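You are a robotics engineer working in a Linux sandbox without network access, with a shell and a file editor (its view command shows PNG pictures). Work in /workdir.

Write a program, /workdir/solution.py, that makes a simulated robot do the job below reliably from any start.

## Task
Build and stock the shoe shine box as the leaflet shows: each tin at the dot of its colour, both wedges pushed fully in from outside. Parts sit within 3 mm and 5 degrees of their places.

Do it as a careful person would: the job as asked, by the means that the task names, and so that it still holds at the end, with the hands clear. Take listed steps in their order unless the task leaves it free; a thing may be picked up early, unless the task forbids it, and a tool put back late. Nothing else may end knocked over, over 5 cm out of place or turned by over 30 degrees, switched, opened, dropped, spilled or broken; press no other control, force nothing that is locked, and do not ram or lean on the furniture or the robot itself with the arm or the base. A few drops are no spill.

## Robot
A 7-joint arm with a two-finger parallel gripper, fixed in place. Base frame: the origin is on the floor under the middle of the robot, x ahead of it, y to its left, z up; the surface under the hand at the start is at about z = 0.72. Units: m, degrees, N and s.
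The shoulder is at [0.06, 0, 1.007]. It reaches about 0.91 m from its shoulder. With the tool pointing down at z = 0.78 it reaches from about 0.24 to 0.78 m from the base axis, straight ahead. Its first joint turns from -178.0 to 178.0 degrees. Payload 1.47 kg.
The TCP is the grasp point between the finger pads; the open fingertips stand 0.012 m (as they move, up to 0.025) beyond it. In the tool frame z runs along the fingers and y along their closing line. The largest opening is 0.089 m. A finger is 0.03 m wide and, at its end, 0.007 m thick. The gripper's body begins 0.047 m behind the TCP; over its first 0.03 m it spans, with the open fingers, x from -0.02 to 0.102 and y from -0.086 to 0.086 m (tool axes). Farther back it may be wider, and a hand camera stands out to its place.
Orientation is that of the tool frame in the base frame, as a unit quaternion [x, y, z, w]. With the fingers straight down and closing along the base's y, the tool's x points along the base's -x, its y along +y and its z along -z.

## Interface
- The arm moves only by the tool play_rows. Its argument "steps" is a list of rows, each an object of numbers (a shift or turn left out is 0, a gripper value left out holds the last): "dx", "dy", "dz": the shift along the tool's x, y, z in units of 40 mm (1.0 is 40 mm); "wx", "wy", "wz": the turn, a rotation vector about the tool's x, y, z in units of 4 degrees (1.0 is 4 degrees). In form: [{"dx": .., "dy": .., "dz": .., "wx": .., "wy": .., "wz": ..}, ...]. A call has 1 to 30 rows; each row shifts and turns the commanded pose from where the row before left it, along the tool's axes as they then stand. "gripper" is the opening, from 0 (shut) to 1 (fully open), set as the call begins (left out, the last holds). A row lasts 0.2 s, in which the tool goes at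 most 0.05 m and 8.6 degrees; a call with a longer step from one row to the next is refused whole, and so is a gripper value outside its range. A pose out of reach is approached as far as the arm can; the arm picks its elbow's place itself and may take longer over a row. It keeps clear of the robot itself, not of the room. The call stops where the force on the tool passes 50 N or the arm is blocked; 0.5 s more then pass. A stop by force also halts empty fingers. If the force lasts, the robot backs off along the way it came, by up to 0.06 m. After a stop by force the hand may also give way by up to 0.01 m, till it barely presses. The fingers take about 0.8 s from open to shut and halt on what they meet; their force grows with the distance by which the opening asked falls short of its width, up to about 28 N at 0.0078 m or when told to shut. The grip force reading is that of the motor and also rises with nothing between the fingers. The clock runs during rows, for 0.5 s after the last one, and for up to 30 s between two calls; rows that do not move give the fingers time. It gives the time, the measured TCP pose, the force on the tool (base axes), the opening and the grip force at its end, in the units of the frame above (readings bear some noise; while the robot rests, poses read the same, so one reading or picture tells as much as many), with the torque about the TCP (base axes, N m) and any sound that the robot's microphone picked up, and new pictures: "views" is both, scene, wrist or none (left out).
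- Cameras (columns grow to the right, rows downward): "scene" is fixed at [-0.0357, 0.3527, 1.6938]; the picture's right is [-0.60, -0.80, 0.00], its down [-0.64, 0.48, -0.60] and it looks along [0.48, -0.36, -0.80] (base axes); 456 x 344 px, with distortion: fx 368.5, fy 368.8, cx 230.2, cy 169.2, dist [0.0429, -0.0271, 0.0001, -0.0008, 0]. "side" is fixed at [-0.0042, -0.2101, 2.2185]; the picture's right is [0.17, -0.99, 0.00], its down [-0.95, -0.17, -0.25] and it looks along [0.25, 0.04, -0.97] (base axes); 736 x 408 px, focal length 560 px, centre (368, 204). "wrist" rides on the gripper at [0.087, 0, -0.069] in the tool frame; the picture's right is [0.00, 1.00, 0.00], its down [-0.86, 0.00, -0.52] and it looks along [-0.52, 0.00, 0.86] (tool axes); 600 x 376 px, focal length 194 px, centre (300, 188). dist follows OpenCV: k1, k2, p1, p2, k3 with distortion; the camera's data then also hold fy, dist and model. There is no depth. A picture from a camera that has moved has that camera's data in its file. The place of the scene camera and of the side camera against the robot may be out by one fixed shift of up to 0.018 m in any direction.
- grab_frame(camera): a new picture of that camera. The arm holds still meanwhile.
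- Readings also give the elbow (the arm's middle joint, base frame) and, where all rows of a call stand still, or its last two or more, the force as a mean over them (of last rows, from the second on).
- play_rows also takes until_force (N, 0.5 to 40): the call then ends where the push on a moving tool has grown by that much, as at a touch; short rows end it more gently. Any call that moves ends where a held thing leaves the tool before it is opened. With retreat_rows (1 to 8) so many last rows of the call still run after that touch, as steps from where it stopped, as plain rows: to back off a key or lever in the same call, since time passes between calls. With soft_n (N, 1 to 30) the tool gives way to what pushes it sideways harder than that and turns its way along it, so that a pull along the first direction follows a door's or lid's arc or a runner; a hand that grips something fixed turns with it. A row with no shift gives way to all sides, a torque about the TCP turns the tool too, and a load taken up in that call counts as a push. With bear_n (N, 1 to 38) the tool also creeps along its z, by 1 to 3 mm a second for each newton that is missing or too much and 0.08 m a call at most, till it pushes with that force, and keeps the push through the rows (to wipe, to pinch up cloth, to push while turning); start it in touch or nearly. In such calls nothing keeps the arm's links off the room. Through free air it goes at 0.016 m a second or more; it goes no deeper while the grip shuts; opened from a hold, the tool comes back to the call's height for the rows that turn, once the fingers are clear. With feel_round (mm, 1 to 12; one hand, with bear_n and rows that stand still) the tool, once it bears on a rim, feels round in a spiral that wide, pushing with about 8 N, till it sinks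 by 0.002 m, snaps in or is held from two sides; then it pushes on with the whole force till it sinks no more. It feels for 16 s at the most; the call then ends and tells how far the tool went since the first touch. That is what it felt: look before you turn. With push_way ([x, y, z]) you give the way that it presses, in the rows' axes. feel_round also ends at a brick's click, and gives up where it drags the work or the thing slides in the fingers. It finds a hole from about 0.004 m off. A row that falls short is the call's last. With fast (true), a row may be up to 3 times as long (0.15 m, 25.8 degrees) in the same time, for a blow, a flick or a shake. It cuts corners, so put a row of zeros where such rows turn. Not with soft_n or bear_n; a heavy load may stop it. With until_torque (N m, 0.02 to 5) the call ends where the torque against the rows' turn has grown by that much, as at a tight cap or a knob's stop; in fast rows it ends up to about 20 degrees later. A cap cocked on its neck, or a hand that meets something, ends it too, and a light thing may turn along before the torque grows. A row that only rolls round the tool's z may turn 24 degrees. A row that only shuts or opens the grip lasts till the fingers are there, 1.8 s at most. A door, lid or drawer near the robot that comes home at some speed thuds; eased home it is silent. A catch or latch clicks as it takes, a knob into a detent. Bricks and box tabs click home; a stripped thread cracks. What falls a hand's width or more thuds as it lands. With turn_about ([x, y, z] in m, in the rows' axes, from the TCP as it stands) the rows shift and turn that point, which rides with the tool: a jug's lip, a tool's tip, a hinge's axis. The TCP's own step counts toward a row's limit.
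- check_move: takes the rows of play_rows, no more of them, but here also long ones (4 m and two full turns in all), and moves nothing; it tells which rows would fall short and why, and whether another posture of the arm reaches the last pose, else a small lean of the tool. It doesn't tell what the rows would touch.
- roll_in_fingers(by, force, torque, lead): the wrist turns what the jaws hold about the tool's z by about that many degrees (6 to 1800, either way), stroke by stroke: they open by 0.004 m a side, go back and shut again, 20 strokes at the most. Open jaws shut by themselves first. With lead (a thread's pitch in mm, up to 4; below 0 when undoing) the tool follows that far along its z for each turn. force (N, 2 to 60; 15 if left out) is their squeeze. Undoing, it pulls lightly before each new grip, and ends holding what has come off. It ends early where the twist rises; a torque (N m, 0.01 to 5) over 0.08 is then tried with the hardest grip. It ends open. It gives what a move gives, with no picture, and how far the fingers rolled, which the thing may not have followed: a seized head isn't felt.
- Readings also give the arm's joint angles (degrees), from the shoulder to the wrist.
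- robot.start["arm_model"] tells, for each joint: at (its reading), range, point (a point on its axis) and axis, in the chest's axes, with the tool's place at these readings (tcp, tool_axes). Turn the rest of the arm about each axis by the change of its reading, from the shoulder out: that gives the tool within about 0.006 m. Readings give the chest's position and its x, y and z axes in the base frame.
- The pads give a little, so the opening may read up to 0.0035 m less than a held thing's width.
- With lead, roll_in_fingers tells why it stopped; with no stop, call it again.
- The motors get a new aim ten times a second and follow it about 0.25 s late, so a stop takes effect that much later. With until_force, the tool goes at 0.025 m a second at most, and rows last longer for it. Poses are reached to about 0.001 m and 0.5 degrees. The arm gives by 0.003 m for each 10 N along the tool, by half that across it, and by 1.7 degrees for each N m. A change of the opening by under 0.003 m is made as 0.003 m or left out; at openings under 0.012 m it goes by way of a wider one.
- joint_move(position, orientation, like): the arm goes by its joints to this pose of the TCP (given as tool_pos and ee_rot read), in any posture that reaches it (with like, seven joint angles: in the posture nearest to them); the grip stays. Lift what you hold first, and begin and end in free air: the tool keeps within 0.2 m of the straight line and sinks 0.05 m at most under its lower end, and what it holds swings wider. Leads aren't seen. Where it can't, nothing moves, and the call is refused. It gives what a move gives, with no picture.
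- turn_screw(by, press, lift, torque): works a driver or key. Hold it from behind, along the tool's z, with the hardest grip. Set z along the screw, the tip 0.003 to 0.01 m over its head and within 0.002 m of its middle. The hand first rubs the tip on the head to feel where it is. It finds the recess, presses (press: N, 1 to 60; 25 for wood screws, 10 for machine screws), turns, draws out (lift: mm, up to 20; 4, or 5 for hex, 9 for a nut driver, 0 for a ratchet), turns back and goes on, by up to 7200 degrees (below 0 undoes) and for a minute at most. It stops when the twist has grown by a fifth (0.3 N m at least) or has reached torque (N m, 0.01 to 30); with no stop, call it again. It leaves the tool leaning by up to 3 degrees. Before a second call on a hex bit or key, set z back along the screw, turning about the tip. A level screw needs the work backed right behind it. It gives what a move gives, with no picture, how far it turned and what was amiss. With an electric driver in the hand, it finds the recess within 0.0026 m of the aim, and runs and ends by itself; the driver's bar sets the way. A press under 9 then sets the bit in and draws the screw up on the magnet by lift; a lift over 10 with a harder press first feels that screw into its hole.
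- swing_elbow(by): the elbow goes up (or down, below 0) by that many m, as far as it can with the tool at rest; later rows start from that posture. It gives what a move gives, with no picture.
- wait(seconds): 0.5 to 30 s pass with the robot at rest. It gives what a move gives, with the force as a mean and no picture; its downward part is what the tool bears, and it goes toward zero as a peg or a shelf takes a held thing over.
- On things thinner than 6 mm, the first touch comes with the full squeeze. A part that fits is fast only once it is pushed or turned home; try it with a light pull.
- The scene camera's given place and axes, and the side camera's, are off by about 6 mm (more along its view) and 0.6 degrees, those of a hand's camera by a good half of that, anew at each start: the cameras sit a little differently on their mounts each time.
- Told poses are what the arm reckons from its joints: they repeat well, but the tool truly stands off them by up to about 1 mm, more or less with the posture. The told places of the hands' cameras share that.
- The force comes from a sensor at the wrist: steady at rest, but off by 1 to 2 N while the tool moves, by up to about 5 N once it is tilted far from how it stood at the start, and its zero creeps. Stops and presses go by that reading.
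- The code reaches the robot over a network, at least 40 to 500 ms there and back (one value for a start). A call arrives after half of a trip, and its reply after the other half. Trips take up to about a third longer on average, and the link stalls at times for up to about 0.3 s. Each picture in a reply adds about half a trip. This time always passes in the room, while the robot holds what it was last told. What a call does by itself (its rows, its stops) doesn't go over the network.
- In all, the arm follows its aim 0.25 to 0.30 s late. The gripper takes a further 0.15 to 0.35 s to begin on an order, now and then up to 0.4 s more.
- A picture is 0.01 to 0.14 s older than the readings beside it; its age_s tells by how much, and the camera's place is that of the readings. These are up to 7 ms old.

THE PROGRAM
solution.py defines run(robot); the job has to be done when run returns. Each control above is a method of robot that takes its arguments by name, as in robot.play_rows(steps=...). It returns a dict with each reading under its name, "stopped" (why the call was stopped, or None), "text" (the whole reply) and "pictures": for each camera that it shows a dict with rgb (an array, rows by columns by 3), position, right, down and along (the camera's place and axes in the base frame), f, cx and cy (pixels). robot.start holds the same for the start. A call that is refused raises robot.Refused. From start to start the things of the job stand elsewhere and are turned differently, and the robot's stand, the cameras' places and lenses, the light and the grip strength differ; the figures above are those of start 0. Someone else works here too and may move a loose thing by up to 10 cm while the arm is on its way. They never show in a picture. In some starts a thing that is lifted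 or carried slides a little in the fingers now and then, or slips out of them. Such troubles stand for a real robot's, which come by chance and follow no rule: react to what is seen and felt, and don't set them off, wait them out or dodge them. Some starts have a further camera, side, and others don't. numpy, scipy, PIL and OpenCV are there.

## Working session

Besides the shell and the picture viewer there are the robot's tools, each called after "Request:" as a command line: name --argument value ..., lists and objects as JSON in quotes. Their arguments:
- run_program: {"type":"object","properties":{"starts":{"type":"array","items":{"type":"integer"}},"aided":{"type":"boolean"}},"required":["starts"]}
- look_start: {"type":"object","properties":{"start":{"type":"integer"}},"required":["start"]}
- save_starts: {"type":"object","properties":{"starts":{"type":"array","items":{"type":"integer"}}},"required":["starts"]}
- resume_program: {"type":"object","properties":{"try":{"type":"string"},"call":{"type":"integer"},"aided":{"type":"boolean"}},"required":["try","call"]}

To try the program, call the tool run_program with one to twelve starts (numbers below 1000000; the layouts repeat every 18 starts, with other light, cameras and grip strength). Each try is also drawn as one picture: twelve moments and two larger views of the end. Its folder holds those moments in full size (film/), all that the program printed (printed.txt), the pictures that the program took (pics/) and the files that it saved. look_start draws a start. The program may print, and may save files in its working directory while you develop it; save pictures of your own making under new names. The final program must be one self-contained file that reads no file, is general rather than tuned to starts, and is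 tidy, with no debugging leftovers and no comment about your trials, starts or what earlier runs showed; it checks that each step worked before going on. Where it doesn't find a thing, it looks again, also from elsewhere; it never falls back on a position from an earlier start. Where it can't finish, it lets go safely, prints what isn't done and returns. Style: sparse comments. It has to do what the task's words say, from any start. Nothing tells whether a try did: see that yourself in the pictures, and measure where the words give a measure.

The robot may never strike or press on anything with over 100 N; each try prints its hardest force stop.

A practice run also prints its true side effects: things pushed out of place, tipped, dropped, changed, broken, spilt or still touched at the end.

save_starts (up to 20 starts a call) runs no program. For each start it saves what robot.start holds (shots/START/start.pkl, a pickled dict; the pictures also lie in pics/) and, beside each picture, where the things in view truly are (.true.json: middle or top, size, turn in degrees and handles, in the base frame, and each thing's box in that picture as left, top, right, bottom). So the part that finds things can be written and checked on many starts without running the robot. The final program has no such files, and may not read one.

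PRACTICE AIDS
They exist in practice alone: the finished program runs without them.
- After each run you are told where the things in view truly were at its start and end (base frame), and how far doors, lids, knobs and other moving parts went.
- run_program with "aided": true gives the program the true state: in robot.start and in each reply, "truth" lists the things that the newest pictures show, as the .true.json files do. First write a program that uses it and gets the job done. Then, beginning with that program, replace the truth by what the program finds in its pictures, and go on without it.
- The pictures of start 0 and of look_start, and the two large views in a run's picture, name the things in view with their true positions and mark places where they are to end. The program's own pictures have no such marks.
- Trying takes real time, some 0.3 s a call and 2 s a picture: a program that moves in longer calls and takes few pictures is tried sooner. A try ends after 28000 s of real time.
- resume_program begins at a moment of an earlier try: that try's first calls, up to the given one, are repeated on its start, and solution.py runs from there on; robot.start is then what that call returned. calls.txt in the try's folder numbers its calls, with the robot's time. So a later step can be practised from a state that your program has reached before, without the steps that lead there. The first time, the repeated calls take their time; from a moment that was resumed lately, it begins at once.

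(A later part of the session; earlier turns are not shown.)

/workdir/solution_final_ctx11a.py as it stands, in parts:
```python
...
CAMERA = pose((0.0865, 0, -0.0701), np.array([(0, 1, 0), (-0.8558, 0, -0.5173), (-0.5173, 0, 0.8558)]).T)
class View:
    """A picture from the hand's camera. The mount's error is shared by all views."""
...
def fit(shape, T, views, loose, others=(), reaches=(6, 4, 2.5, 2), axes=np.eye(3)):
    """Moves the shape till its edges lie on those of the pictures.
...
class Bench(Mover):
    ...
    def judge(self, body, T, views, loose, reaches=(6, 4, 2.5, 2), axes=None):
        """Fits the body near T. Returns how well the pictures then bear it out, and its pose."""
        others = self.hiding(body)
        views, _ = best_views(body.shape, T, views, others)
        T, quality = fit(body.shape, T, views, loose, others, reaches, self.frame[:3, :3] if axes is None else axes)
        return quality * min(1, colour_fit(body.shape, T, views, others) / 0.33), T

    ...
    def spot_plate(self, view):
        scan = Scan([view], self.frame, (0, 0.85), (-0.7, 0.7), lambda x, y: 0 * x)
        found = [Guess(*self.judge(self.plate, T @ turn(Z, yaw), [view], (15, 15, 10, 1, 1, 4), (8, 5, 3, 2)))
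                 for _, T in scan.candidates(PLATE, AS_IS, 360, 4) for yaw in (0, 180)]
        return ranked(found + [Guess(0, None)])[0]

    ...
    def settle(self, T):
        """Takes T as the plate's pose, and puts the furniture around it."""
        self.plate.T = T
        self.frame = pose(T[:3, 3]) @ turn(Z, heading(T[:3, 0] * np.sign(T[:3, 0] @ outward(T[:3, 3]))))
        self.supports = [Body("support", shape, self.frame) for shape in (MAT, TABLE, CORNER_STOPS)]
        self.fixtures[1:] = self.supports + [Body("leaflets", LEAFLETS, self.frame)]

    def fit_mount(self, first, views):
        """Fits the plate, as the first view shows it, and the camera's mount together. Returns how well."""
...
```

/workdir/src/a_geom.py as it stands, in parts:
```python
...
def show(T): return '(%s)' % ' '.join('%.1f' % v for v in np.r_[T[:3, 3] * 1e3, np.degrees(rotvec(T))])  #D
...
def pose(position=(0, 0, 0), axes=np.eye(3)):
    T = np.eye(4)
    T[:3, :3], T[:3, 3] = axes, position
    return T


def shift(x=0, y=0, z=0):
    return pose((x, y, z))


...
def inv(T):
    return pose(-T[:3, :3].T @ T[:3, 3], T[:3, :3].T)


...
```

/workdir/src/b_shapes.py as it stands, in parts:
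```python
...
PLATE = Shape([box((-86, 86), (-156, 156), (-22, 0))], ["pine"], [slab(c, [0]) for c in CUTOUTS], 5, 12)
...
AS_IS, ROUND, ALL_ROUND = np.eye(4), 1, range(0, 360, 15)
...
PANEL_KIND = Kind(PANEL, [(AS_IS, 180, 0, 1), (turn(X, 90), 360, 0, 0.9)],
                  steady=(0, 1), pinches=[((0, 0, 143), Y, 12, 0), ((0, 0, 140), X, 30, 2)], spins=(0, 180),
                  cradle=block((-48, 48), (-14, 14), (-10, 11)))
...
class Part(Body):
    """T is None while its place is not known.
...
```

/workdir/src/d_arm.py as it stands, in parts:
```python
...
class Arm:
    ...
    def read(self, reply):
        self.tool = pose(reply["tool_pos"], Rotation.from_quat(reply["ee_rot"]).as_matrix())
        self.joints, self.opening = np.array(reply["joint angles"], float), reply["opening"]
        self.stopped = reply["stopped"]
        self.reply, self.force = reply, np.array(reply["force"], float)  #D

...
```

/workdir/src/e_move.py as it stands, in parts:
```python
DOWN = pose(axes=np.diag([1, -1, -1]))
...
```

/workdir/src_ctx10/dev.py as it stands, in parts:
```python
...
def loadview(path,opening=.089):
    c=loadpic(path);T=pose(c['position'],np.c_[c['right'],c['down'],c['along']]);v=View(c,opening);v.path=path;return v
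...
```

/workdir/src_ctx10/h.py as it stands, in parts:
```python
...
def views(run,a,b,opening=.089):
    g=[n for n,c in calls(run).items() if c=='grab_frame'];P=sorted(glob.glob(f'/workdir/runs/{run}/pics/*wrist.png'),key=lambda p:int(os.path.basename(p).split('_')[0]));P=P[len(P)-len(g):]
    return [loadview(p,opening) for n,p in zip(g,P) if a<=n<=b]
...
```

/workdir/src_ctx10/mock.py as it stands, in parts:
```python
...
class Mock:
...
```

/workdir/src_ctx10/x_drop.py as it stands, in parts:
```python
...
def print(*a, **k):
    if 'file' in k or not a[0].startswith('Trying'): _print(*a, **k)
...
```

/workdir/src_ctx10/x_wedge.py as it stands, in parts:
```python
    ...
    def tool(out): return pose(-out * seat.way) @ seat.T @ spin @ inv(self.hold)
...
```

View /workdir/v/m.png

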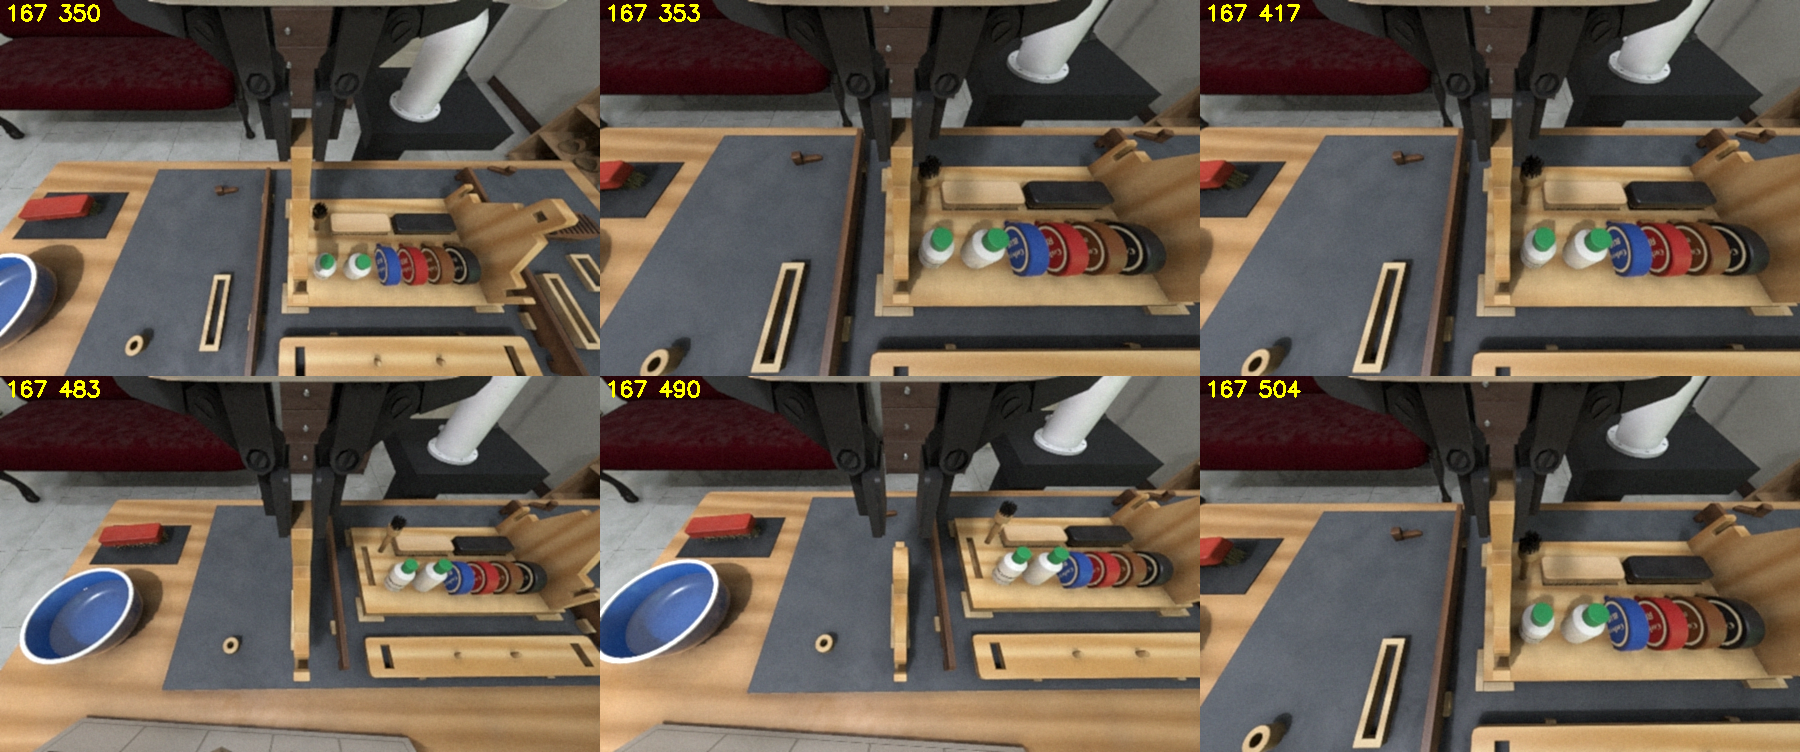

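```bash
cd /workdir && export OMP_NUM_THREADS=1 OPENBLAS_NUM_THREADS=1 && cat src/h.py; cat src/t24.py | head -50; grep -n "PANEL_KIND =" -A6 src/b_shapes.py; grep -n "^PANEL " -A8 src/b_shapes.py; sed -n '/^class View/,/^def colour_at/p' src/c_see.py | head -190
```

```text
# helpers for offline replays
s_=open('/workdir/src/t12.py').read();exec(s_[:s_.index("if __name__")])
def calls(run):return {int(l.split()[0]):l.split()[3] for l in open(f'/workdir/runs/{run}/calls.txt') if l.split()[0].isdigit()}
def views(run,a,b,opening=.089):
    g=[n for n,c in calls(run).items() if c=='grab_frame'];P=sorted(glob.glob(f'/workdir/runs/{run}/pics/*wrist.png'),key=lambda p:int(os.path.basename(p).split('_')[0]));P=P[len(P)-len(g):]
    return [loadview(p,opening) for n,p in zip(g,P) if a<=n<=b]
def part(j,name,k=0):return [p for p in j.parts if p.name==name and not p.seated][k]
def drops(prefix):
    "(run, state after the slip, name, last place in frame)"
    for d in sorted(glob.glob(f'/workdir/runs/{prefix}*')):
        L=open(d+'/log.txt').read().splitlines();at=None
        for i,l in enumerate(L):
            if l.startswith('LETGO'):at=np.array(l[l.index('[')+1:-1].split(),float)*MM
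            if l.startswith('TROUBLE') and 'slipped' in l and at is not None:
                yield os.path.basename(d),int([x for x in L[i:] if x.startswith('state')][0].split()[1]),l[12:l.index(' slipped')],at;at=None
def top(j,extra=(),size=.6):
    im=np.full((int(620*size),int(1300*size),3),255,'u1')
    for b,c in [(j.supports[0],(220,220,220))]+[(b,(0,150,200)) for b in j.standing()]+[(b,(0,160,0)) for b in j.cradles]+[(b,(0,0,255)) for b in extra]:
        for pc in b.shape.pieces:
            q=apply(inv(j.frame)@b.T,pc)*1e3;cv2.polylines(im,[cv2.convexHull(np.int32(np.c_[560-q[:,1],280-q[:,0]]*size))],True,c)
    q=apply(inv(j.frame),SHOULDER)*1e3;cv2.circle(im,(int((560-q[1])*size),int((280-q[0])*size)),int(240*size),(255,0,0));return im
# gauge experiments on dumped cases
exec(open('/workdir/src/t11.py').read().split("if __name__")[0])
def gauge_cases(run):
    L=open(f'/workdir/runs/{run}/log.txt').read().splitlines();info=[];k=0
    for i,l in enumerate(L):
        if l.startswith('take'):k=0
        if l.startswith('  gauge'):
            nxt=[m for m in L[i+1:i+60]];end=[j for j,m in enumerate(nxt) if m.startswith(('take','state','TROUBLE'))];nxt=nxt[:end[0]] if end else nxt
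            info.append((k,l,[m for m in nxt if m.startswith('  peck')]));k+=1
    C=[c for c in ((tag,b,v,o,View.mount,View.pine) for tag,b,v,o in cases(run)) if c[0]=='gauge']
    for (k,l,p),(tag,b,v,o,m,pine) in zip(info,C):yield dict(run=run,k=k,line=l,pecks=p,name=b.name,T=b.T,path=v.path,told=v.told,hand=v.hand,mount=m,pine=pine,others=[(x.name,x.T) for x in o])
if __name__=='__main__':
    out=[]
    for d in sorted(glob.glob('/workdir/runs/01[6-9]*/dump.pkl')+glob.glob('/workdir/runs/020*/dump.pkl')):
        run=d.split('/')[-2];ops=[]
        f=open(d,'rb')
        while True:
            try:r=pickle.load(f)
            except EOFError:break
            if r[0]=='gauge':ops.append(r[4])
        for c,op in zip(gauge_cases(run),ops):c['op']=op;del c['hand'];out.append(c)
    pickle.dump(out,open('/workdir/v/gauges.pkl','wb'));print(len(out))
196:PANEL_KIND = Kind(PANEL, [(AS_IS, 180, 0, 1), (turn(X, 90), 360, 0, 0.9)],
197-                  steady=(0, 1), pinches=[((0, 0, 143), Y, 12, 0), ((0, 0, 140), X, 30, 2)], spins=(0, 180),
198-                  cradle=block((-48, 48), (-14, 14), (-10, 11)))
199-SLAT_KIND = Kind(SLAT, [(AS_IS, 180, 0, 1), (turn(X, 90), 360, 0, 0.9)],
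200-                 steady=(0,), spins=(0, 180),
201-                 pinches=[((x, 0, 30), Y, 8, x / 200) for x in (0, 56)]
202-                 + [((x, y, 19), Z, 38, x / 25) for x in (0, 40) for y in (2.4, -2.4)],
35:PANEL = Shape([box((-40, 40), (-5.9, 5.9), (0, 14)), box((-84, 84), (-6, 6), (14, 48)),
36-               box((-67.6, 67.6), (-6, 6), (48, 70)), *mirrored(box((76.4, 84), (-6, 6), (48, 70))),
37-               upright([(-50, 70), (50, 70), (26, 118), (-26, 118)], 12), box((-15, 15), (-6, 6), (118, 129.6)),
38-               *mirrored(box((5.6, 15), (-6, 6), (129.6, 141))),
39-               upright([(-15, 141), (15, 141), (15, 151), (12, 155), (-12, 155), (-15, 151)], 12)],
40-              ["pine"] * 10, spacing=4, grain=8)
41-SLAT = Shape([upright([(-158, 12), (158, 12), (158, 34), (154, 38), (-154, 38), (-158, 34)], 8),
42-              box((-131.5, 131.5), (-4, 4), (0, 12)), *mirrored(box((144.5, 158), (-4, 4), (0, 12)))],
43-             ["walnut"] * 4, spacing=4, grain=8)
class View:
    """A picture from the hand's camera. The mount's error is shared by all views."""
    mount = np.eye(4)
    pine = np.array([0.68, 0.41, 0.16], np.float32)

    def __init__(self, picture, opening):
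        self.told = pose(picture["position"], unit(np.array([picture[k] for k in ("right", "down", "along")])).T)
        self.f, self.middle = picture["f"], np.array([picture["cx"], picture["cy"]]) - 0.5
        self.rgb = np.asarray(picture["rgb"])
        self.linear = (self.rgb.astype(np.float32) / 255) ** 2.2
        self.hand = Body("hand", hand_shape(opening), self.told @ inv(CAMERA))

    @property
    def T(self):
        return self.told @ View.mount

    @property
    def eye(self):
        return self.T[:3, 3]

    def project(self, points, T=None):
        local = apply(inv(self.T if T is None else T), points)
        return self.middle + self.f * local[..., :2] / np.maximum(local[..., 2:], 1e-3)

    def sample(self, image, pixels):
        pixels = np.asarray(pixels, np.float32)
        return cv2.remap(image, pixels[..., 0], pixels[..., 1], cv2.INTER_LINEAR, borderMode=cv2.BORDER_REPLICATE)

    def shows(self, points, others=(), hand_slack=2 * MM):
        pixels = self.project(points)
        shown = ((pixels > 3) & (pixels < np.array(self.rgb.shape[1::-1]) - 4)).all(1)
        for body, slack in [(self.hand, hand_slack)] + [(b, 0.5 * MM) for b in others]:
            if shown.any():
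                shown[shown] = ~body.hides(self.eye, points[shown], slack)
        return shown

    def colours(self, points):
        return self.sample(self.linear, self.project(points)[None])[0] if len(points) else np.zeros((0, 3))

    def skin(self, shape, T, others):
        """Which of the shape's skin points are in view."""
        eye = apply(inv(T), self.eye)
        index = np.flatnonzero((unit(eye - shape.skin) * shape.normal).sum(1) > 0.3)
        index = index[~shape.hides(eye, shape.skin[index], -0.2 * MM)]
        return index[self.shows(apply(T, shape.skin[index]), others)]

    def outline(self, shape, T, others=()):
        """Which of the shape's edge points are in view, with their pixels and the outward normals there."""
        eye = apply(inv(T), self.eye)
        rays = unit(eye - shape.edge)
        a, b = (rays * shape.side_a).sum(1), (rays * shape.side_b).sum(1)
        index = np.flatnonzero(shape.rim(eye) | (shape.sharp & (a > 0.15) & (b > 0.15)))
        index = index[~shape.hides(eye, shape.edge[index], -0.2 * MM)]
        index = index[self.shows(apply(T, shape.edge[index]), others)]
        pixels, ahead, outside = (self.project(apply(T, shape.edge[index] + MM * d))
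                                  for d in (0, shape.tangent[index], (shape.side_a + shape.side_b)[index]))
        normals = unit(ahead - pixels)[:, ::-1] * (1, -1)
        return index, pixels, normals * np.sign(((outside - pixels) * normals).sum(1, keepdims=True))

    def find_edges(self, pixels, normals, colours, two_sided, reach):
        """For each pixel, the likeliest edge along its normal that has the colour inside, and its weight."""
        steps = np.arange(-reach - 3, reach + 3.1, 0.5)
        line = pixels[:, None] + steps[:, None] * normals[:, None]
        along = (normals[:, ::-1] * (1, -1))[:, None]
        profile = sum(self.sample(self.linear, line + k * along) for k in (-1, 0, 1)) / 3
        alike = np.ones(profile.shape[:2])
        for colour in set(colours) - {""}:
            alike[colours == colour] = np.minimum(1, 0.15 + 3 * likeness(profile[colours == colour], colour))
        alike = ndimage.maximum_filter1d(alike, 5, axis=1)
        alike = np.maximum(alike[:, :-9], alike[:, 9:] * two_sided[:, None])[:, 1:-1]
        inner, outer, steps = profile[:, 3:-6], profile[:, 6:-3], steps[3:-6] + 0.75
        slope = np.linalg.norm(outer - inner, axis=2)
        contrast = np.linalg.norm((outer - inner) / (outer + inner + 0.012), axis=2)[:, 1:-1]
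        peak = (slope[:, 1:-1] >= slope[:, :-2]) & (slope[:, 1:-1] > slope[:, 2:])
        weight = peak * alike * np.clip((contrast - 0.04) / 0.15, 0, 1)
        k = (weight * np.minimum(contrast, 0.3) ** 0.5 * np.exp(-(steps[1:-1] / reach) ** 2)).argmax(1)
        row = np.arange(len(pixels))
        before, top, after = slope[row, k], slope[row, k + 1], slope[row, k + 2]
        offset = steps[k + 1] + 0.25 * np.clip((after - before) / (2 * top - before - after + 1e-9), -1, 1)
        return pixels + offset[:, None] * normals, weight[row, k]

    def match(self, shape, T, others, reach):
        index, pixels, normals = self.outline(shape, T, others)
        if not len(index):
            return index, pixels, normals, np.zeros(0)
        flat = (shape.side_a[index] == shape.side_b[index]).all(1)
        pixels, weight = self.find_edges(pixels, normals, shape.edge_colour[index], flat, reach)
        return index, pixels, normals, weight


def fit(shape, T, views, loose, others=(), reaches=(6, 4, 2.5, 2), axes=np.eye(3)):
    """Moves the shape till its edges lie on those of the pictures.

    loose says how far it may be off: mm along, and degrees about, the given axes; six more values free the mount.
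    The outline may swell or shrink a little, as blur makes it.
    Returns the pose and the share of its edges that were found, balanced over their directions.
    """
    frame = pose(apply(T, shape.centre), axes)
    local, mount = inv(frame) @ T, View.mount
    scale = np.array(loose) * np.resize([MM] * 3 + [np.radians(1)] * 3, len(loose))
    x, prior = np.zeros(len(loose) + 1), np.eye(len(loose) + 1)

    def placed(x):
        if len(loose) > 6:
            View.mount = mount @ twist((x[:-1] * scale)[6:])
        return frame @ twist(x[:-1] * scale) @ local

    def errors(x):
        T = placed(x)
        offsets = [((view.project(apply(T, shape.edge[index])) - pixels) * normals).sum(1)
                   for view, (index, pixels, normals, _) in zip(views, found)]
        return 0.4 * x[-1] * rim + np.concatenate(offsets)

    for reach in reaches:
        found = [view.match(shape, placed(x), others, reach) for view in views]
        if sum(len(m[0]) for m in found) < 14:
            return T, 0.0
        rim = np.concatenate([shape.rim(apply(inv(placed(x)), view.eye))[m[0]] for view, m in zip(views, found)])
        weight, error = np.concatenate([m[3] for m in found]), errors(x)
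        slopes = np.stack([(errors(x + 1e-3 * e) - error) / 1e-3 for e in prior], axis=1)
        step = 0 * x
        for width in np.geomspace(reach, reach / 5, 6):
            w = weight / (1 + ((error + slopes @ step) / width) ** 2) ** 2 / max(1, width)
            step = -np.linalg.solve(slopes.T @ (w[:, None] * slopes) + prior, slopes.T @ (w * error) + x)
        x = x + step
    good, T = weight * np.exp(-(errors(x) / 0.9) ** 2), placed(x)
    across = np.vstack([unit(np.cross(shape.tangent[m[0]], shape.edge[m[0]] - apply(inv(T), view.eye))) ** 2
                        for view, m in zip(views, found)])
    return T, float(np.prod((good @ across + 3 * good.mean()) / (across.sum(0) + 3)) ** (1 / 3))


# Hues and the span of brightness, as logarithms against the plate's pine.
TONES = {"pine": (0.05, -0.08, -1.7, 0.8), "beige": (-0.1, 0.25, -1.0, 0.9), "walnut": (0.18, 0.12, -3.6, -1.2),
         "black": (-0.33, 0.65, -5.0, -2.0), "white": (-0.42, 0.65, -1.0, 1.5), "brown": (0.45, -0.1, -2.8, -0.8),
         "red": (1.8, 0.45, -2.8, -0.3), "blue": (-0.95, 1.9, -2.6, 0.0), "green": (-1.9, -0.25, -2.6, -0.3)}
PINE_OVER_MAT = np.float32((1.665, 1, 0.4025))


def likeness(linear, colour):
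    r, g, b = np.moveaxis(np.log(linear / View.pine + 0.01), -1, 0)
    red, blue, darkest, lightest = TONES[colour]
    r = np.where(linear[..., 0] > 0.94, np.maximum(r, g + red), r)  # overexposed
    level = (r + g + b) / 3
    off = (((r - g - red) / (0.17 + 0.3 * abs(red))) ** 2 + ((b - g - blue) / (0.27 + 0.15 * abs(blue))) ** 2
           + ((level - np.clip(level, darkest, lightest)) / 0.4) ** 2)
    return np.exp(-off / 2)


def colour_at(points, views):
```

```bash
cd /workdir && python - <<'E'
import cv2,numpy as np
def im(s,n):
    i=cv2.imread(f'/workdir/runs/027_start{s}/pics/{n}_wrist.png')[::-1,::-1][60:340,240:360];i=cv2.resize(i,None,fx=2.4,fy=2.4,interpolation=cv2.INTER_CUBIC);cv2.putText(i,f'{s} {n}',(5,20),0,.7,(0,255,255),2);return i
a=[im(167,n) for n in (353,417,504)]+[im(172,n) for n in (430,493,591)]
cv2.imwrite('/workdir/v/m.png',np.hstack(a))
E
```

```text
(no output)
```

View /workdir/v/m.png

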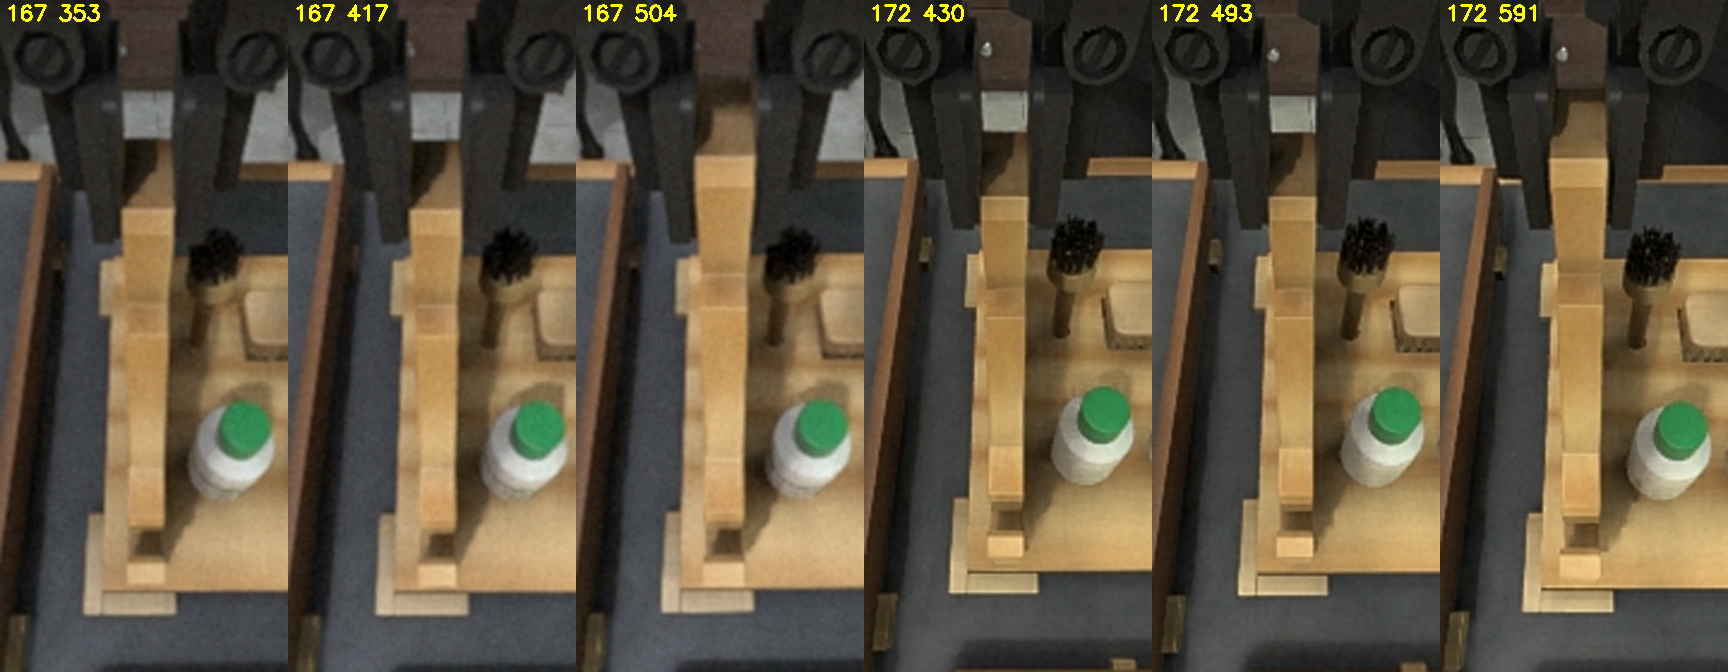

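```bash
cd /workdir && export OMP_NUM_THREADS=1 OPENBLAS_NUM_THREADS=1 && cat > src/t32.py <<'E'
# offline gauge on final-build tries (no dumps): calibrates the mount from the first pictures
exec(open('/workdir/src/h.py').read())
def pics(run):return sorted(glob.glob(f'/workdir/runs/{run}/pics/*wrist.png'),key=lambda p:int(os.path.basename(p).split('_')[0]))
def calibrated(run):
    global RESUME
    RESUME=None
    j=J(Mock(int(run.split('start')[1])%18));V=views(run,0,16)[:5]
    View.mount=AS_IS;merit,T=j.spot_plate(V[0]);j.settle(T);j.fit_mount(V[0],V[1:]);T=j.plate.T;lower=T[2,3]-.7511
    View.mount=pose(lower*CAMERA[2,:3])@View.mount
    T,_=fit(PLATE,shift(z=-lower)@T,V[1:],(5,5,.01,.1,.1,2)+j.MOUNT_PLAY,reaches=(4,2.5,2,2));j.settle(T);j.parts=[j.plate];return j
if __name__=='__main__':
    for run,ns in (('027_start167',(350,353,417,483,501,504)),('027_start172',(427,430,493,571,588,591))):
        j=calibrated(run);p=Part('end panel',PANEL_KIND);j.held=p
        for n in ns:
            v=loadview(f'/workdir/runs/{run}/pics/{n}_wrist.png',.012);tool=v.hand.T;j.tool=tool
            hold=inv(shift(0,0,.143)@DOWN);j.hold=hold
            r=[j.judge(p,tool@shift(z=s)@hold,[v],(.5,.3,.7,.15,.5,.15),(3,3,2),tool[:3,:3]) for s in np.arange(0,.022,.002)]
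            b=max(r,key=lambda c:c[0])
            print(run[-3:],n,'z',round(tool[2,3]*1e3,1),np.round([m for m,_ in r],2),show(inv(tool)@b[1]@inv(hold)))
E
python src/t32.py 2>&1 | grep -v "^plate\|^mount"; sed -n '/^class Kind/,/^PANEL_KIND/p' src/b_shapes.py | head -90
```

```text
167 350 z 1012.4 [0.35 0.4  0.46 0.46 0.44 0.47 0.47 0.47 0.53 0.53 0.58] (0.5 0.4 20.2 0.0 0.4 0.1)
167 353 z 912.8 [0.27 0.27 0.38 0.46 0.45 0.45 0.44 0.47 0.55 0.49 0.57] (0.4 0.3 20.2 -0.0 -0.2 0.1)
167 417 z 912.3 [0.41 0.41 0.27 0.53 0.44 0.52 0.5  0.51 0.54 0.52 0.57] (0.6 0.1 20.2 0.0 0.4 -0.0)
167 483 z 982.6 [0.38 0.4  0.46 0.5  0.51 0.69 0.61 0.65 0.66 0.7  0.68] (0.0 0.1 18.1 0.0 0.5 0.0)
167 501 z 1012.8 [0.56 0.6  0.59 0.61 0.67 0.72 0.58 0.62 0.72 0.53 0.66] (0.4 0.2 10.3 0.0 0.1 0.0)
167 504 z 912.8 [0.66 0.66 0.63 0.7  0.69 0.74 0.6  0.62 0.61 0.71 0.75] (-0.1 0.1 19.6 0.0 0.3 0.0)
172 427 z 1012.5 [0.36 0.41 0.4  0.42 0.5  0.39 0.49 0.45 0.49 0.55 0.54] (0.2 -0.1 18.2 0.0 -0.1 -0.0)
172 430 z 912.2 [0.4  0.43 0.46 0.5  0.56 0.54 0.51 0.52 0.59 0.57 0.54] (-0.0 -0.1 16.1 -0.0 -0.5 -0.0)
172 493 z 912.4 [0.42 0.41 0.43 0.44 0.52 0.45 0.46 0.5  0.52 0.54 0.58] (-0.5 -0.3 19.9 0.0 -0.1 -0.1)
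172 571 z 988.0 [0.28 0.33 0.31 0.31 0.36 0.27 0.39 0.37 0.39 0.35 0.43] (0.2 -0.3 20.3 0.0 -0.2 -0.1)
172 588 z 1011.3 [0.47 0.42 0.42 0.33 0.34 0.34 0.39 0.43 0.42 0.4  0.28] (0.2 0.0 0.2 0.0 -0.2 -0.0)
172 591 z 911.9 [0.52 0.47 0.39 0.37 0.38 0.4  0.38 0.52 0.48 0.49 0.36] (0.5 -0.0 0.5 0.0 -0.4 -0.0)
class Kind:
    """What parts of one sort have in common.

    rests: the ways it can lie, as (turn, yaw after which it looks the same, height of its support, odds).
    steady: the rests in which it may be put down. pinches: (point, closing axis, width, cost), in mm.
    spins: the turns that leave it the same. cradle: the holder that it comes in.
    perches: poses on the half-built box in which it may be put down, in the plate's frame.
    """

    def __init__(self, shape, rests, steady=(), pinches=(), spins=(0,), spin_axis=Z, cradle=None, perches=()):
        self.shape, self.pinches, self.cradle, self.perches = shape, pinches, cradle, perches
        self.rests = [(self.resting(turned, lift * MM), period, odds) for turned, period, lift, odds in rests]
        self.steady = [self.rests[i] for i in steady]
        self.spin_axis, self.spins = spin_axis, np.array([turn(spin_axis, a) for a in spins])

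    def resting(self, turned, lift):
        centre = apply(turned, self.shape.centre)
        return shift(-centre[0], -centre[1], lift - apply(turned, self.shape.corners)[:, 2].min()) @ turned

    def odds(self, T):
        """The odds of the rest that has that side up; none if there is no such rest."""
        ups = self.spins[:, :3, :3] @ T[2, :3]
        return max((odds for rest, _, odds in self.rests if (ups @ rest[2, :3]).max() > 0.965), default=0)

    def tipped(self, rest, T):
        """A pose from which the part topples into the rest, on the way to it from T."""
        up = max(self.spins[:, :3, :3] @ T[2, :3], key=lambda up: up @ rest[2, :3])
        return self.resting(rest @ turn(unit(np.cross(up, rest[2, :3])), min(22, angle(up, rest[2, :3]))), 0)

    @cached_property
    def leans(self):
        """The ways in which it can lie on or against other things, told like the rests."""
        corners, kept = self.shape.corners - self.shape.centre, []
        turns = [turn(Y, pitch) @ turn(X, roll) for pitch in range(-90, 91, 3) for roll in range(0, 360, 6)]
        ups = np.array([T[2, :3] for T in turns])
        depths = (corners @ -ups.T).max(0)
        near = np.any([(ups @ rest[2, :3] > 0.7) & (depths < apply(rest, self.shape.centre)[2] + 0.045)
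                       for rest, *_ in self.rests], axis=0)
        spacing = min(0.014, self.shape.radius / 3)
        for i in sorted(np.flatnonzero(near), key=lambda i: depths[i]):
            heights = corners @ (self.spins[:, :3, :3] @ ups[i]).T
            if all(np.abs(heights.T - corners @ ups[k]).max(1).min() > spacing for k in kept):
                kept.append(i)
        return [(self.resting(turns[i], lift * MM), 360, 1) for i in kept for lift in (4, 16, 30, 44)]

    @cached_property
    def grips(self):
        """Tool poses in the part's frame, with their widths and costs."""
        grips = []
        for point, axis, width, extra in self.pinches:
            swings = [180] if axis is self.spin_axis and len(self.spins) > 2 else range(0, 360, 15)
            choices = itertools.product((axis, -axis), swings, (14, 9, 5, 1.5), (0, 6, -6, 12, -12))
            for y, swing, depth, aside in choices:
                z = apply(turn(axis, swing), np.roll(axis, 1))
                x = np.cross(y, z)
                tip = (point + depth * z + aside * x) * MM
                cost = extra + ((14 - depth) / 9) ** 2 + (aside / 12) ** 2
                grips.append((pose(tip - finger_reach(width * MM) * z, np.c_[x, y, z]), width * MM, cost))
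        return tuple(map(np.array, zip(*grips)))

    def clears(self, tool, width):
        """Whether the hand can come up to that pose and touch the part with its pads alone."""
        part = Body("part", self.shape, AS_IS)
        stages = [(2 * MM, 0, 0.2 * MM)] + [(PLAY, back, 2 * MM) for back in (0, 0.015, 0.03)]
        return all(Body("hand", hand_shape(width + wider), tool @ shift(z=-back)).gap(part, need) >= need
                   for wider, back, need in stages)

    @lru_cache(None)
    def admits(self, grip):
        return self.clears(self.grips[0][grip], self.grips[1][grip])


AS_IS, ROUND, ALL_ROUND = np.eye(4), 1, range(0, 360, 15)
PLAY, LET_GO = 0.007, 0.005
TIN_KINDS = {c: Kind(shape, [(AS_IS, 360, 0, 1), (turn(X, -90), ROUND, 0, 0.9), (turn(X, 90), ROUND, 0, 0.9)],
                     steady=(1, 2, 0), pinches=[((0, 0, 14), Y, 18, 0), ((0, 0, 0), X, 56, 3)],
                     spins=ALL_ROUND, spin_axis=Y, cradle=block((-28, 28), (-16, 16), (-40, -19)))
             for c, shape in TINS.items()}
BRUSH_KINDS = {c: Kind(shape, [(AS_IS, 180, 0, 1), (turn(X, 86), 360, 0, 0.9), (turn(Y, 90), 360, 0, 0.8),
                               (turn(X, 180), 180, 0, 0.85)],
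                       steady=(0, 2, 1), spins=(0, 180),
                       pinches=[((0, 0, 27), Y, 33, 0), ((25, 0, 27), Y, 33, 0.3), ((20, 0, 17.5), Z, 35, 0.6),
                                ((38, 0, 17.5), Z, 35, 2)])
               for c, shape in BRUSHES.items()}
DAUBER_KIND = Kind(DAUBER, [(AS_IS, ROUND, 0, 1), (turn(Y, 85), 360, 0, 0.9)],
                   steady=(1,), pinches=[((0, 0, 78), Y, 22, 0)], spins=ALL_ROUND,
                   cradle=Shape([lathe([(11, -10), (11, 14)], n=8)], spacing=10))
BOTTLE_KIND = Kind(BOTTLE, [(AS_IS, ROUND, 0, 1), (turn(Y, 90), 360, 0, 1), (turn(Y, 58), 360, 0, 0.9)],
                   steady=(0, 1), pinches=[((0, 0, 47), Y, 30, 0), ((0, 0, 34), Y, 30, 0.3)], spins=ALL_ROUND)
PANEL_KIND = Kind(PANEL, [(AS_IS, 180, 0, 1), (turn(X, 90), 360, 0, 0.9)],
```

```bash
cd /workdir && export OMP_NUM_THREADS=1 OPENBLAS_NUM_THREADS=1 && sed -i 's/hold=inv(shift(0,0,.143)@DOWN)/hold=inv(shift(0,0,.129+finger_reach(.012))@DOWN)/; s/np.arange(0,.022,.002)/np.arange(0,.024,.002)/' src/t32.py && python src/t32.py 2>&1 | grep -v "^plate\|^mount"; grep -h "SLID" runs/02[125]*/log.txt runs/019*/log.txt runs/018*/log.txt | cut -c1-140 | head -60
```

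```text
167 350 z 1012.4 [0.48 0.52 0.49 0.51 0.52 0.56 0.53 0.65 0.59 0.53 0.58 0.56] (0.5 0.5 14.3 0.0 0.4 0.1)
167 353 z 912.8 [0.47 0.5  0.45 0.48 0.47 0.59 0.6  0.69 0.72 0.58 0.6  0.59] (-0.6 0.3 15.6 -0.0 0.1 0.1)
167 417 z 912.3 [0.52 0.55 0.55 0.56 0.53 0.59 0.56 0.69 0.66 0.49 0.55 0.47] (0.5 0.1 14.3 0.0 0.3 -0.0)
167 483 z 982.6 [0.68 0.64 0.67 0.66 0.68 0.69 0.71 0.75 0.76 0.78 0.87 0.75] (-0.3 0.1 19.8 0.0 0.5 0.0)
167 501 z 1012.8 [0.72 0.6  0.62 0.66 0.69 0.6  0.59 0.59 0.6  0.61 0.6  0.6 ] (0.1 0.2 -0.1 0.0 0.2 0.0)
167 504 z 912.8 [0.73 0.61 0.61 0.68 0.77 0.59 0.62 0.61 0.61 0.56 0.64 0.64] (0.2 0.1 8.1 0.0 0.1 0.0)
172 427 z 1012.5 [0.45 0.52 0.51 0.49 0.54 0.59 0.61 0.63 0.67 0.53 0.52 0.51] (-0.3 -0.1 15.7 -0.0 0.1 -0.0)
172 430 z 912.2 [0.53 0.52 0.55 0.58 0.6  0.63 0.66 0.63 0.69 0.56 0.55 0.55] (-0.4 -0.1 15.8 -0.0 -0.2 -0.0)
172 493 z 912.4 [0.45 0.47 0.51 0.53 0.59 0.54 0.64 0.61 0.66 0.53 0.53 0.52] (-0.4 -0.3 15.8 0.0 -0.0 -0.1)
172 571 z 988.0 [0.35 0.39 0.4  0.39 0.37 0.47 0.42 0.42 0.38 0.35 0.29 0.29] (0.0 -0.3 10.1 0.0 -0.1 -0.1)
172 588 z 1011.3 [0.33 0.4  0.42 0.45 0.36 0.26 0.38 0.3  0.25 0.22 0.22 0.26] (-0.4 0.1 5.7 -0.0 0.1 0.0)
172 591 z 911.9 [0.37 0.35 0.46 0.47 0.49 0.35 0.46 0.36 0.35 0.3  0.3  0.35] (-0.4 0.0 7.6 0.0 0.3 -0.0)
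  gauge [0.55 0.75 0.29 0.21 0.35] (-0.1 -0.2 3.0 -0.0 0.0 -0.0) SLID
  gauge [0.47 0.64 0.36 0.26 0.3 ] (-0.2 -0.2 2.9 -0.0 0.0 -0.0) SLID
  gauge [0.53 0.47 0.68 0.65 0.79] (-0.4 -0.3 12.0 -0.0 0.1 -0.0) SLID
  gauge [0.25 0.51 0.68 0.33 0.3 ] (-0.5 -0.2 5.7 -0.0 0.1 -0.0) SLID
  gauge [0.47 0.69 0.54 0.29 0.23] (0.1 -0.1 3.1 0.0 -0.2 -0.0) SLID
  gauge [0.23 0.5  0.23 0.23 0.18] (0.1 -0.1 3.2 -0.0 0.0 -0.0) SLID
  gauge [0.73 0.9  0.68 0.66 0.58] (0.0 0.0 2.6 -0.0 -0.2 -0.0) SLID
  gauge [0.41 0.54 0.69 0.74 0.44] (-0.2 0.0 8.2 0.0 -0.1 -0.1) SLID
  gauge [0.32 0.52 0.41 0.13 0.08] (0.2 -0.0 3.6 0.0 0.2 -0.0) SLID
  gauge [0.18 0.61 0.64 0.33 0.2 ] (-0.2 -0.1 5.6 -0.0 0.1 0.0) SLID
  gauge [0.22 0.82 0.7  0.19 0.19] (0.1 -0.0 3.1 -0.0 -0.0 0.0) SLID
  gauge [0.23 0.44 0.61 0.19 0.24] (-0.2 0.1 5.4 -0.0 -0.1 -0.0) SLID
  gauge [0.24 0.22 0.39 0.46 0.86] (-0.0 0.1 12.0 -0.0 0.4 -0.1) SLID
  gauge [0.41 0.66 0.25 0.18 0.2 ] (-0.2 -0.1 2.5 -0.0 -0.1 0.0) SLID
  gauge [0.59 0.95 0.76 0.43 0.22] (-0.2 -0.2 3.5 0.0 -0.2 0.0) SLID
  gauge [0.22 0.31 0.33 0.73 0.75] (1.0 -0.4 10.1 -0.0 -2.1 0.0) SLID
  gauge [0.33 0.43 0.73 0.68 0.42] (0.0 -0.0 6.0 -0.0 0.0 0.0) SLID
  gauge [0.55 0.74 0.6  0.22 0.27] (-0.4 -0.0 2.7 -0.0 0.1 -0.0) SLID
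  gauge [0.54 0.69 0.37 0.28 0.32] (-0.2 -0.0 2.7 0.0 0.0 0.0) SLID
  gauge [0.67 0.89 0.78 0.31 0.28] (0.1 0.2 3.2 -0.0 0.4 -0.1) SLID
  gauge [0.24 0.37 0.27 0.32 0.2 ] (-0.1 -0.1 3.0 0.0 -0.0 -0.0) SLID
  gauge [0.76 0.89 0.1  0.1  0.12] (-0.8 0.1 2.2 0.0 0.3 0.0) SLID
  gauge [0.59 0.74 0.73 0.68 0.66] (-0.3 -0.0 3.1 -0.0 -0.0 0.1) SLID
  gauge [0.3  0.6  0.3  0.31 0.38] (0.0 -0.1 3.2 0.0 0.0 -0.0) SLID
  gauge [0.65 0.75 0.11 0.06 0.06] (-0.9 -0.0 2.0 0.0 0.5 0.0) SLID
  gauge [0.6  0.81 0.79 0.7  0.63] (-0.5 -0.1 2.9 -0.0 0.1 0.1) SLID
  gauge [0.59 0.65 0.68 0.73 0.79] (0.0 0.0 11.8 0.0 -0.0 0.1) SLID
  gauge [0.   0.01 0.04 0.05 0.69] (7.5 0.2 12.7 0.0 -0.5 0.0) SLID
  gauge [0.27 0.64 0.48 0.25 0.31] (0.0 -0.1 3.0 0.0 -0.0 -0.0) SLID
  gauge [0.55 0.62 0.69 0.57 0.59] (0.5 0.0 6.1 0.0 0.2 -0.0) SLID
  gauge [0.48 0.93 0.84 0.49 0.2 ] (-0.1 -0.1 4.0 0.0 -0.2 -0.0) SLID
  gauge [0.67 0.55 0.55 0.77 0.52] (-0.3 -0.1 8.6 0.0 0.4 -0.0) SLID
  gauge [0.65 0.55 0.53 0.81 0.54] (-0.2 -0.1 8.7 -0.0 0.3 0.0) SLID
  gauge [0.65 0.67 0.52 0.8  0.66] (-0.2 0.1 8.6 0.0 0.4 0.0) SLID
  gauge [0.26 0.25 0.4  0.58 0.4 ] (-0.1 -0.3 8.9 -0.0 -0.0 -0.0) SLID
```

```bash
cd /workdir && sed -n '/^def colour_at/,/^def bristle_fit/p' src/c_see.py; cat src/t25.py | head -40; sed -n 1,25p src/t11.py; ls -la v/gauges.pkl; ls runs/*/dump.pkl | wc -l; grep -l "end panel does not go in" runs/0[12]*/printed.txt; sed -n '/^class Shape/,/^class Body/p' src/a_geom.py | head -75
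```

```text
def colour_at(points, views):
    return np.median(np.vstack([view.colours(points[view.shows(points)]) for view in views]), axis=0)


def pine_colour(T, views):
    """The colour of the plate at T. Its red and green may be overexposed, so the hue is told from the mat beside it."""
    top = colour_at(apply(T, PLATE.skin[PLATE.normal[:, 2] > 0.9]), views)
    mat = colour_at(apply(T, MM * box((-112, -106, -100, 100, 106), range(-110, 111, 8), [-22])), views)
    hue = mat * PINE_OVER_MAT
    return hue * top[2] / hue[2]


def colour_fit(shape, T, views, others):
    """How well the pictures show the shape's colours where its skin would be."""
    found = {c: [] for c in set(shape.colour) - {""}}
    for view in views:
        index = view.skin(shape, T, others)
        for colour in found:
            points = apply(T, shape.skin[index[shape.colour[index] == colour]])
            found[colour] += list(likeness(view.colours(points), colour))
    means = [np.mean(f) for f in found.values() if f] or [0]
    return float(np.prod(means) ** (1 / len(means)))


def bristle_fit(shape, T, views, others):
exec(open('/workdir/src/t11.py').read().split("if __name__")[0])
G=pickle.load(open('/workdir/v/gauges.pkl','rb'))
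def load(c):
    View.mount,View.pine=c['mount'],c['pine'];v=loadview(c['path'],c['op']);v.told=c['told'];v.hand.T=c['told']@inv(CAMERA)
    return v,[Body(n,SH[n],t) for n,t in c['others']]
def seq(name):
    for c in G:
        if c['name']==name:
            if c['k']==0:hold=CAMERA@inv(c['told'])@c['T']
            if c['k']<2:yield c,hold
plain=View.outline
def masked(self,shape,T,others=()):
    index,pixels,normals=plain(self,shape,T,others)
    if len(index):
        p=apply(T,shape.edge[index]);plate=[b for b in others if b.shape is PLATE][0]
        keep=~(shape.rim(apply(inv(T),self.eye))[index]&(shape.edge_colour[index]=='pine')&plate.hides(self.eye,self.eye+10*(p-self.eye),0.008))
        index,pixels,normals=index[keep],pixels[keep],normals[keep]
    return index,pixels,normals
def judge(shape,T,v,o,loose,reaches):
    T,q=fit(shape,T,[v],loose,o,reaches,v.hand.T[:3,:3]);return q*min(1,colour_fit(shape,T,[v],o)/.33),T
if __name__=='__main__':
  name=sys.argv[1]
  for c,hold in seq(name):
    v,o=load(c);tool=v.hand.T;out=[]
    for f in (plain,masked):
        View.outline=f
        F=[judge(SH[name],tool@shift(z=s)@hold,v,o,(.5,.3,.7,.15,.5,.15),(3,3,2)) for s in (0,.003,.006,.009,.012)]
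        m,T=max(F,key=lambda c:c[0]);T=T if m>F[0][0]+.1 else F[0][1];d=inv(tool)@T@inv(hold)
        out.append('%s z%5.1f r%5.1f'%(' '.join('%2d'%(100*f[0]) for f in F),1e3*d[2,3],np.degrees(rotvec(d))[1]))
    print(c['run'][1:3],c['run'][9:].rjust(3),c['k'],' | '.join(out),(c['pecks'] or [''])[-1][-7:])
# overlays of dumped gauge/seated cases: t11.py run name [tag]
exec(open('/workdir/src/dev.py').read())
SH={'top bar':BAR,'slat':SLAT,'end panel':PANEL,'footrest':FOOTREST,'bowl':BOWL,'bottle':BOTTLE,'dauber':DAUBER,'wedge':WEDGE,'base plate':PLATE}
SH.update({c+' tin':s for c,s in TINS.items()});SH.update({c+' brush':s for c,s in BRUSHES.items()})
def cases(run):
    d='/workdir/runs/'+run;f=open(d+'/dump.pkl','rb');pics={}
    for p in sorted(glob.glob(d+'/pics/*wrist.json')):pics[p[:-5]+'.png']=np.array(json.load(open(p))['position'])
    while True:
        try:tag,name,T,told,op,mount,pine,others=pickle.load(f)
        except EOFError:return
        p=min(pics,key=lambda k:np.linalg.norm(pics[k]-told[:3,3]));View.mount,View.pine=mount,pine
        v=loadview(p,op);v.told=told;v.hand.T=told@inv(CAMERA)
        yield tag,Body(name,SH[name],T),v,[Body(n,SH[n],t) for n,t in others]
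if __name__=='__main__':
    ims=[]
    for run in sys.argv[1].split(','):
        for tag,b,v,o in cases(run):
            if b.name==sys.argv[2] and (len(sys.argv)<4 or tag==sys.argv[3]):
                im=draw(v,[b],others=o,size=(420,380),pad=25,gamma=.55);cv2.putText(im,run[-2:]+' '+tag+' '+v.path[-13:-10],(3,14),0,.5,(0,255,255),1);ims.append(im)
    sheet(ims,3)
-rw-r--r-- 1 agent agent 6190431 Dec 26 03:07 v/gauges.pkl
76
runs/017_start86/printed.txt
runs/019_start98/printed.txt
runs/022_start130/printed.txt
runs/027_start167/printed.txt
runs/027_start172/printed.txt
class Shape:
    """A union of convex pieces, with sample points on its edges and on its skin."""

    def __init__(self, pieces, colours=None, marks=(), spacing=3.0, grain=6.0, blurred=()):
        self.pieces, self.grain = [np.asarray(p, float) * MM for p in pieces], grain * MM
        hulls = [ConvexHull(p) for p in self.pieces]
        self.planes = [np.unique(h.equations.round(6), axis=0) for h in hulls]
        self.corners = np.vstack([p[h.vertices] for p, h in zip(self.pieces, hulls)])
        self.bounds = np.array([self.corners.min(0), self.corners.max(0)])
        self.centre = self.bounds.mean(0)
        self.radius = np.linalg.norm(self.corners - self.centre, axis=1).max()
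        colours = colours or [""] * len(hulls)
        edges = [self.creases(h, spacing * MM)[:0 if i in blurred else None] for i, h in enumerate(hulls)]
        for outline in marks:
            outline = np.asarray(outline, float) * MM
            facing = unit(np.cross(outline[1] - outline[0], outline[2] - outline[1]))
            edges.append([np.r_[p, unit(b - a), facing, facing, 1]
                          for a, b in zip(outline, np.roll(outline, 1, 0)) for p in spread(a, b, spacing * MM)])
        self.edge_colour = np.repeat(colours + colours[:1] * len(marks), [len(e) for e in edges])
        edges = np.vstack(edges)
        self.edge, self.tangent, self.side_a, self.side_b = np.split(edges[:, :12], 4, axis=1)
        self.sharp = edges[:, 12] > 0
        skin = [self.faces(h) for h in hulls]
        self.skin, self.normal = np.split(np.vstack(skin), 2, axis=1)
        self.colour = np.repeat(colours, [len(s) for s in skin])
        self.probes = np.vstack([self.corners, self.skin, self.edge[self.sharp][::2]])

    def distance(self, points):
        return np.min([(points @ p[:, :3].T + p[:, 3]).max(1) for p in self.planes], axis=0)

    def rim(self, eye):
        """Which edge points lie on the outline, as seen from the eye."""
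        rays = eye - self.edge
        return ((rays * self.side_a).sum(1) > 0) != ((rays * self.side_b).sum(1) > 0)

    def creases(self, hull, spacing):
        rows = []
        for i, (face, neighbours) in enumerate(zip(hull.simplices, hull.neighbors)):
            for k, j in enumerate(neighbours):
                na, nb = hull.equations[[i, j], :3]
                if j > i and na @ nb < 0.9999:
                    a, b = hull.points[np.delete(face, k)]
                    inward = unit(na * (na @ nb) - nb), unit(nb * (na @ nb) - na)
                    rows += [np.r_[p, unit(b - a), na, nb, na @ nb < 0.8, inward[0], inward[1]]
                             for p in spread(a, b, spacing)]
        rows = np.array(rows)
        exposed = [self.distance(rows[:, :3] + 3e-4 * rows[:, t:t + 3] + 1e-4 * rows[:, n:n + 3]) > 0
                   for t, n in ((13, 6), (16, 9))]
        return rows[exposed[0] & exposed[1], :13]

    def faces(self, hull):
        corners = hull.points[hull.simplices]
        area = np.linalg.norm(np.cross(corners[:, 1] - corners[:, 0], corners[:, 2] - corners[:, 0]), axis=1) / 2
        k = np.arange(max(6, int(area.sum() / self.grain ** 2))) + 0.5
        face = np.searchsorted(np.cumsum(area), k / len(k) * area.sum())
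        a, b = np.sqrt(k * 0.7549 % 1)[:, None], (k * 0.5698 % 1)[:, None]
        points = corners[face, 0] * (1 - a) + corners[face, 1] * a * (1 - b) + corners[face, 2] * a * b
        normals = hull.equations[face, :3]
        return np.c_[points, normals][self.distance(points + 1e-4 * normals) > 0]

    def hides(self, eye, points, slack):
        """Which points lie behind this shape, grown by slack, as seen from the eye."""
        rays = points - eye
        length = np.linalg.norm(rays, axis=1)
        near = np.linalg.norm(np.cross(rays, self.centre - eye), axis=1) < (self.radius + abs(slack)) * length
        hidden = np.zeros(len(points), bool)
        if near.any():
            for planes in self.planes:
                rate = rays[near] @ planes[:, :3].T
                reach = (slack - planes[:, 3] - planes[:, :3] @ eye) / np.where(rate == 0, 1e-12, rate)
                enter = np.where(rate < 0, reach, 0).max(1)
                leave = np.where(rate >= 0, reach, np.inf).min(1)
                hidden[near] |= (enter < leave) & (enter < 1 - (1.5 * MM + max(slack, 0)) / length[near])
        return hidden
```

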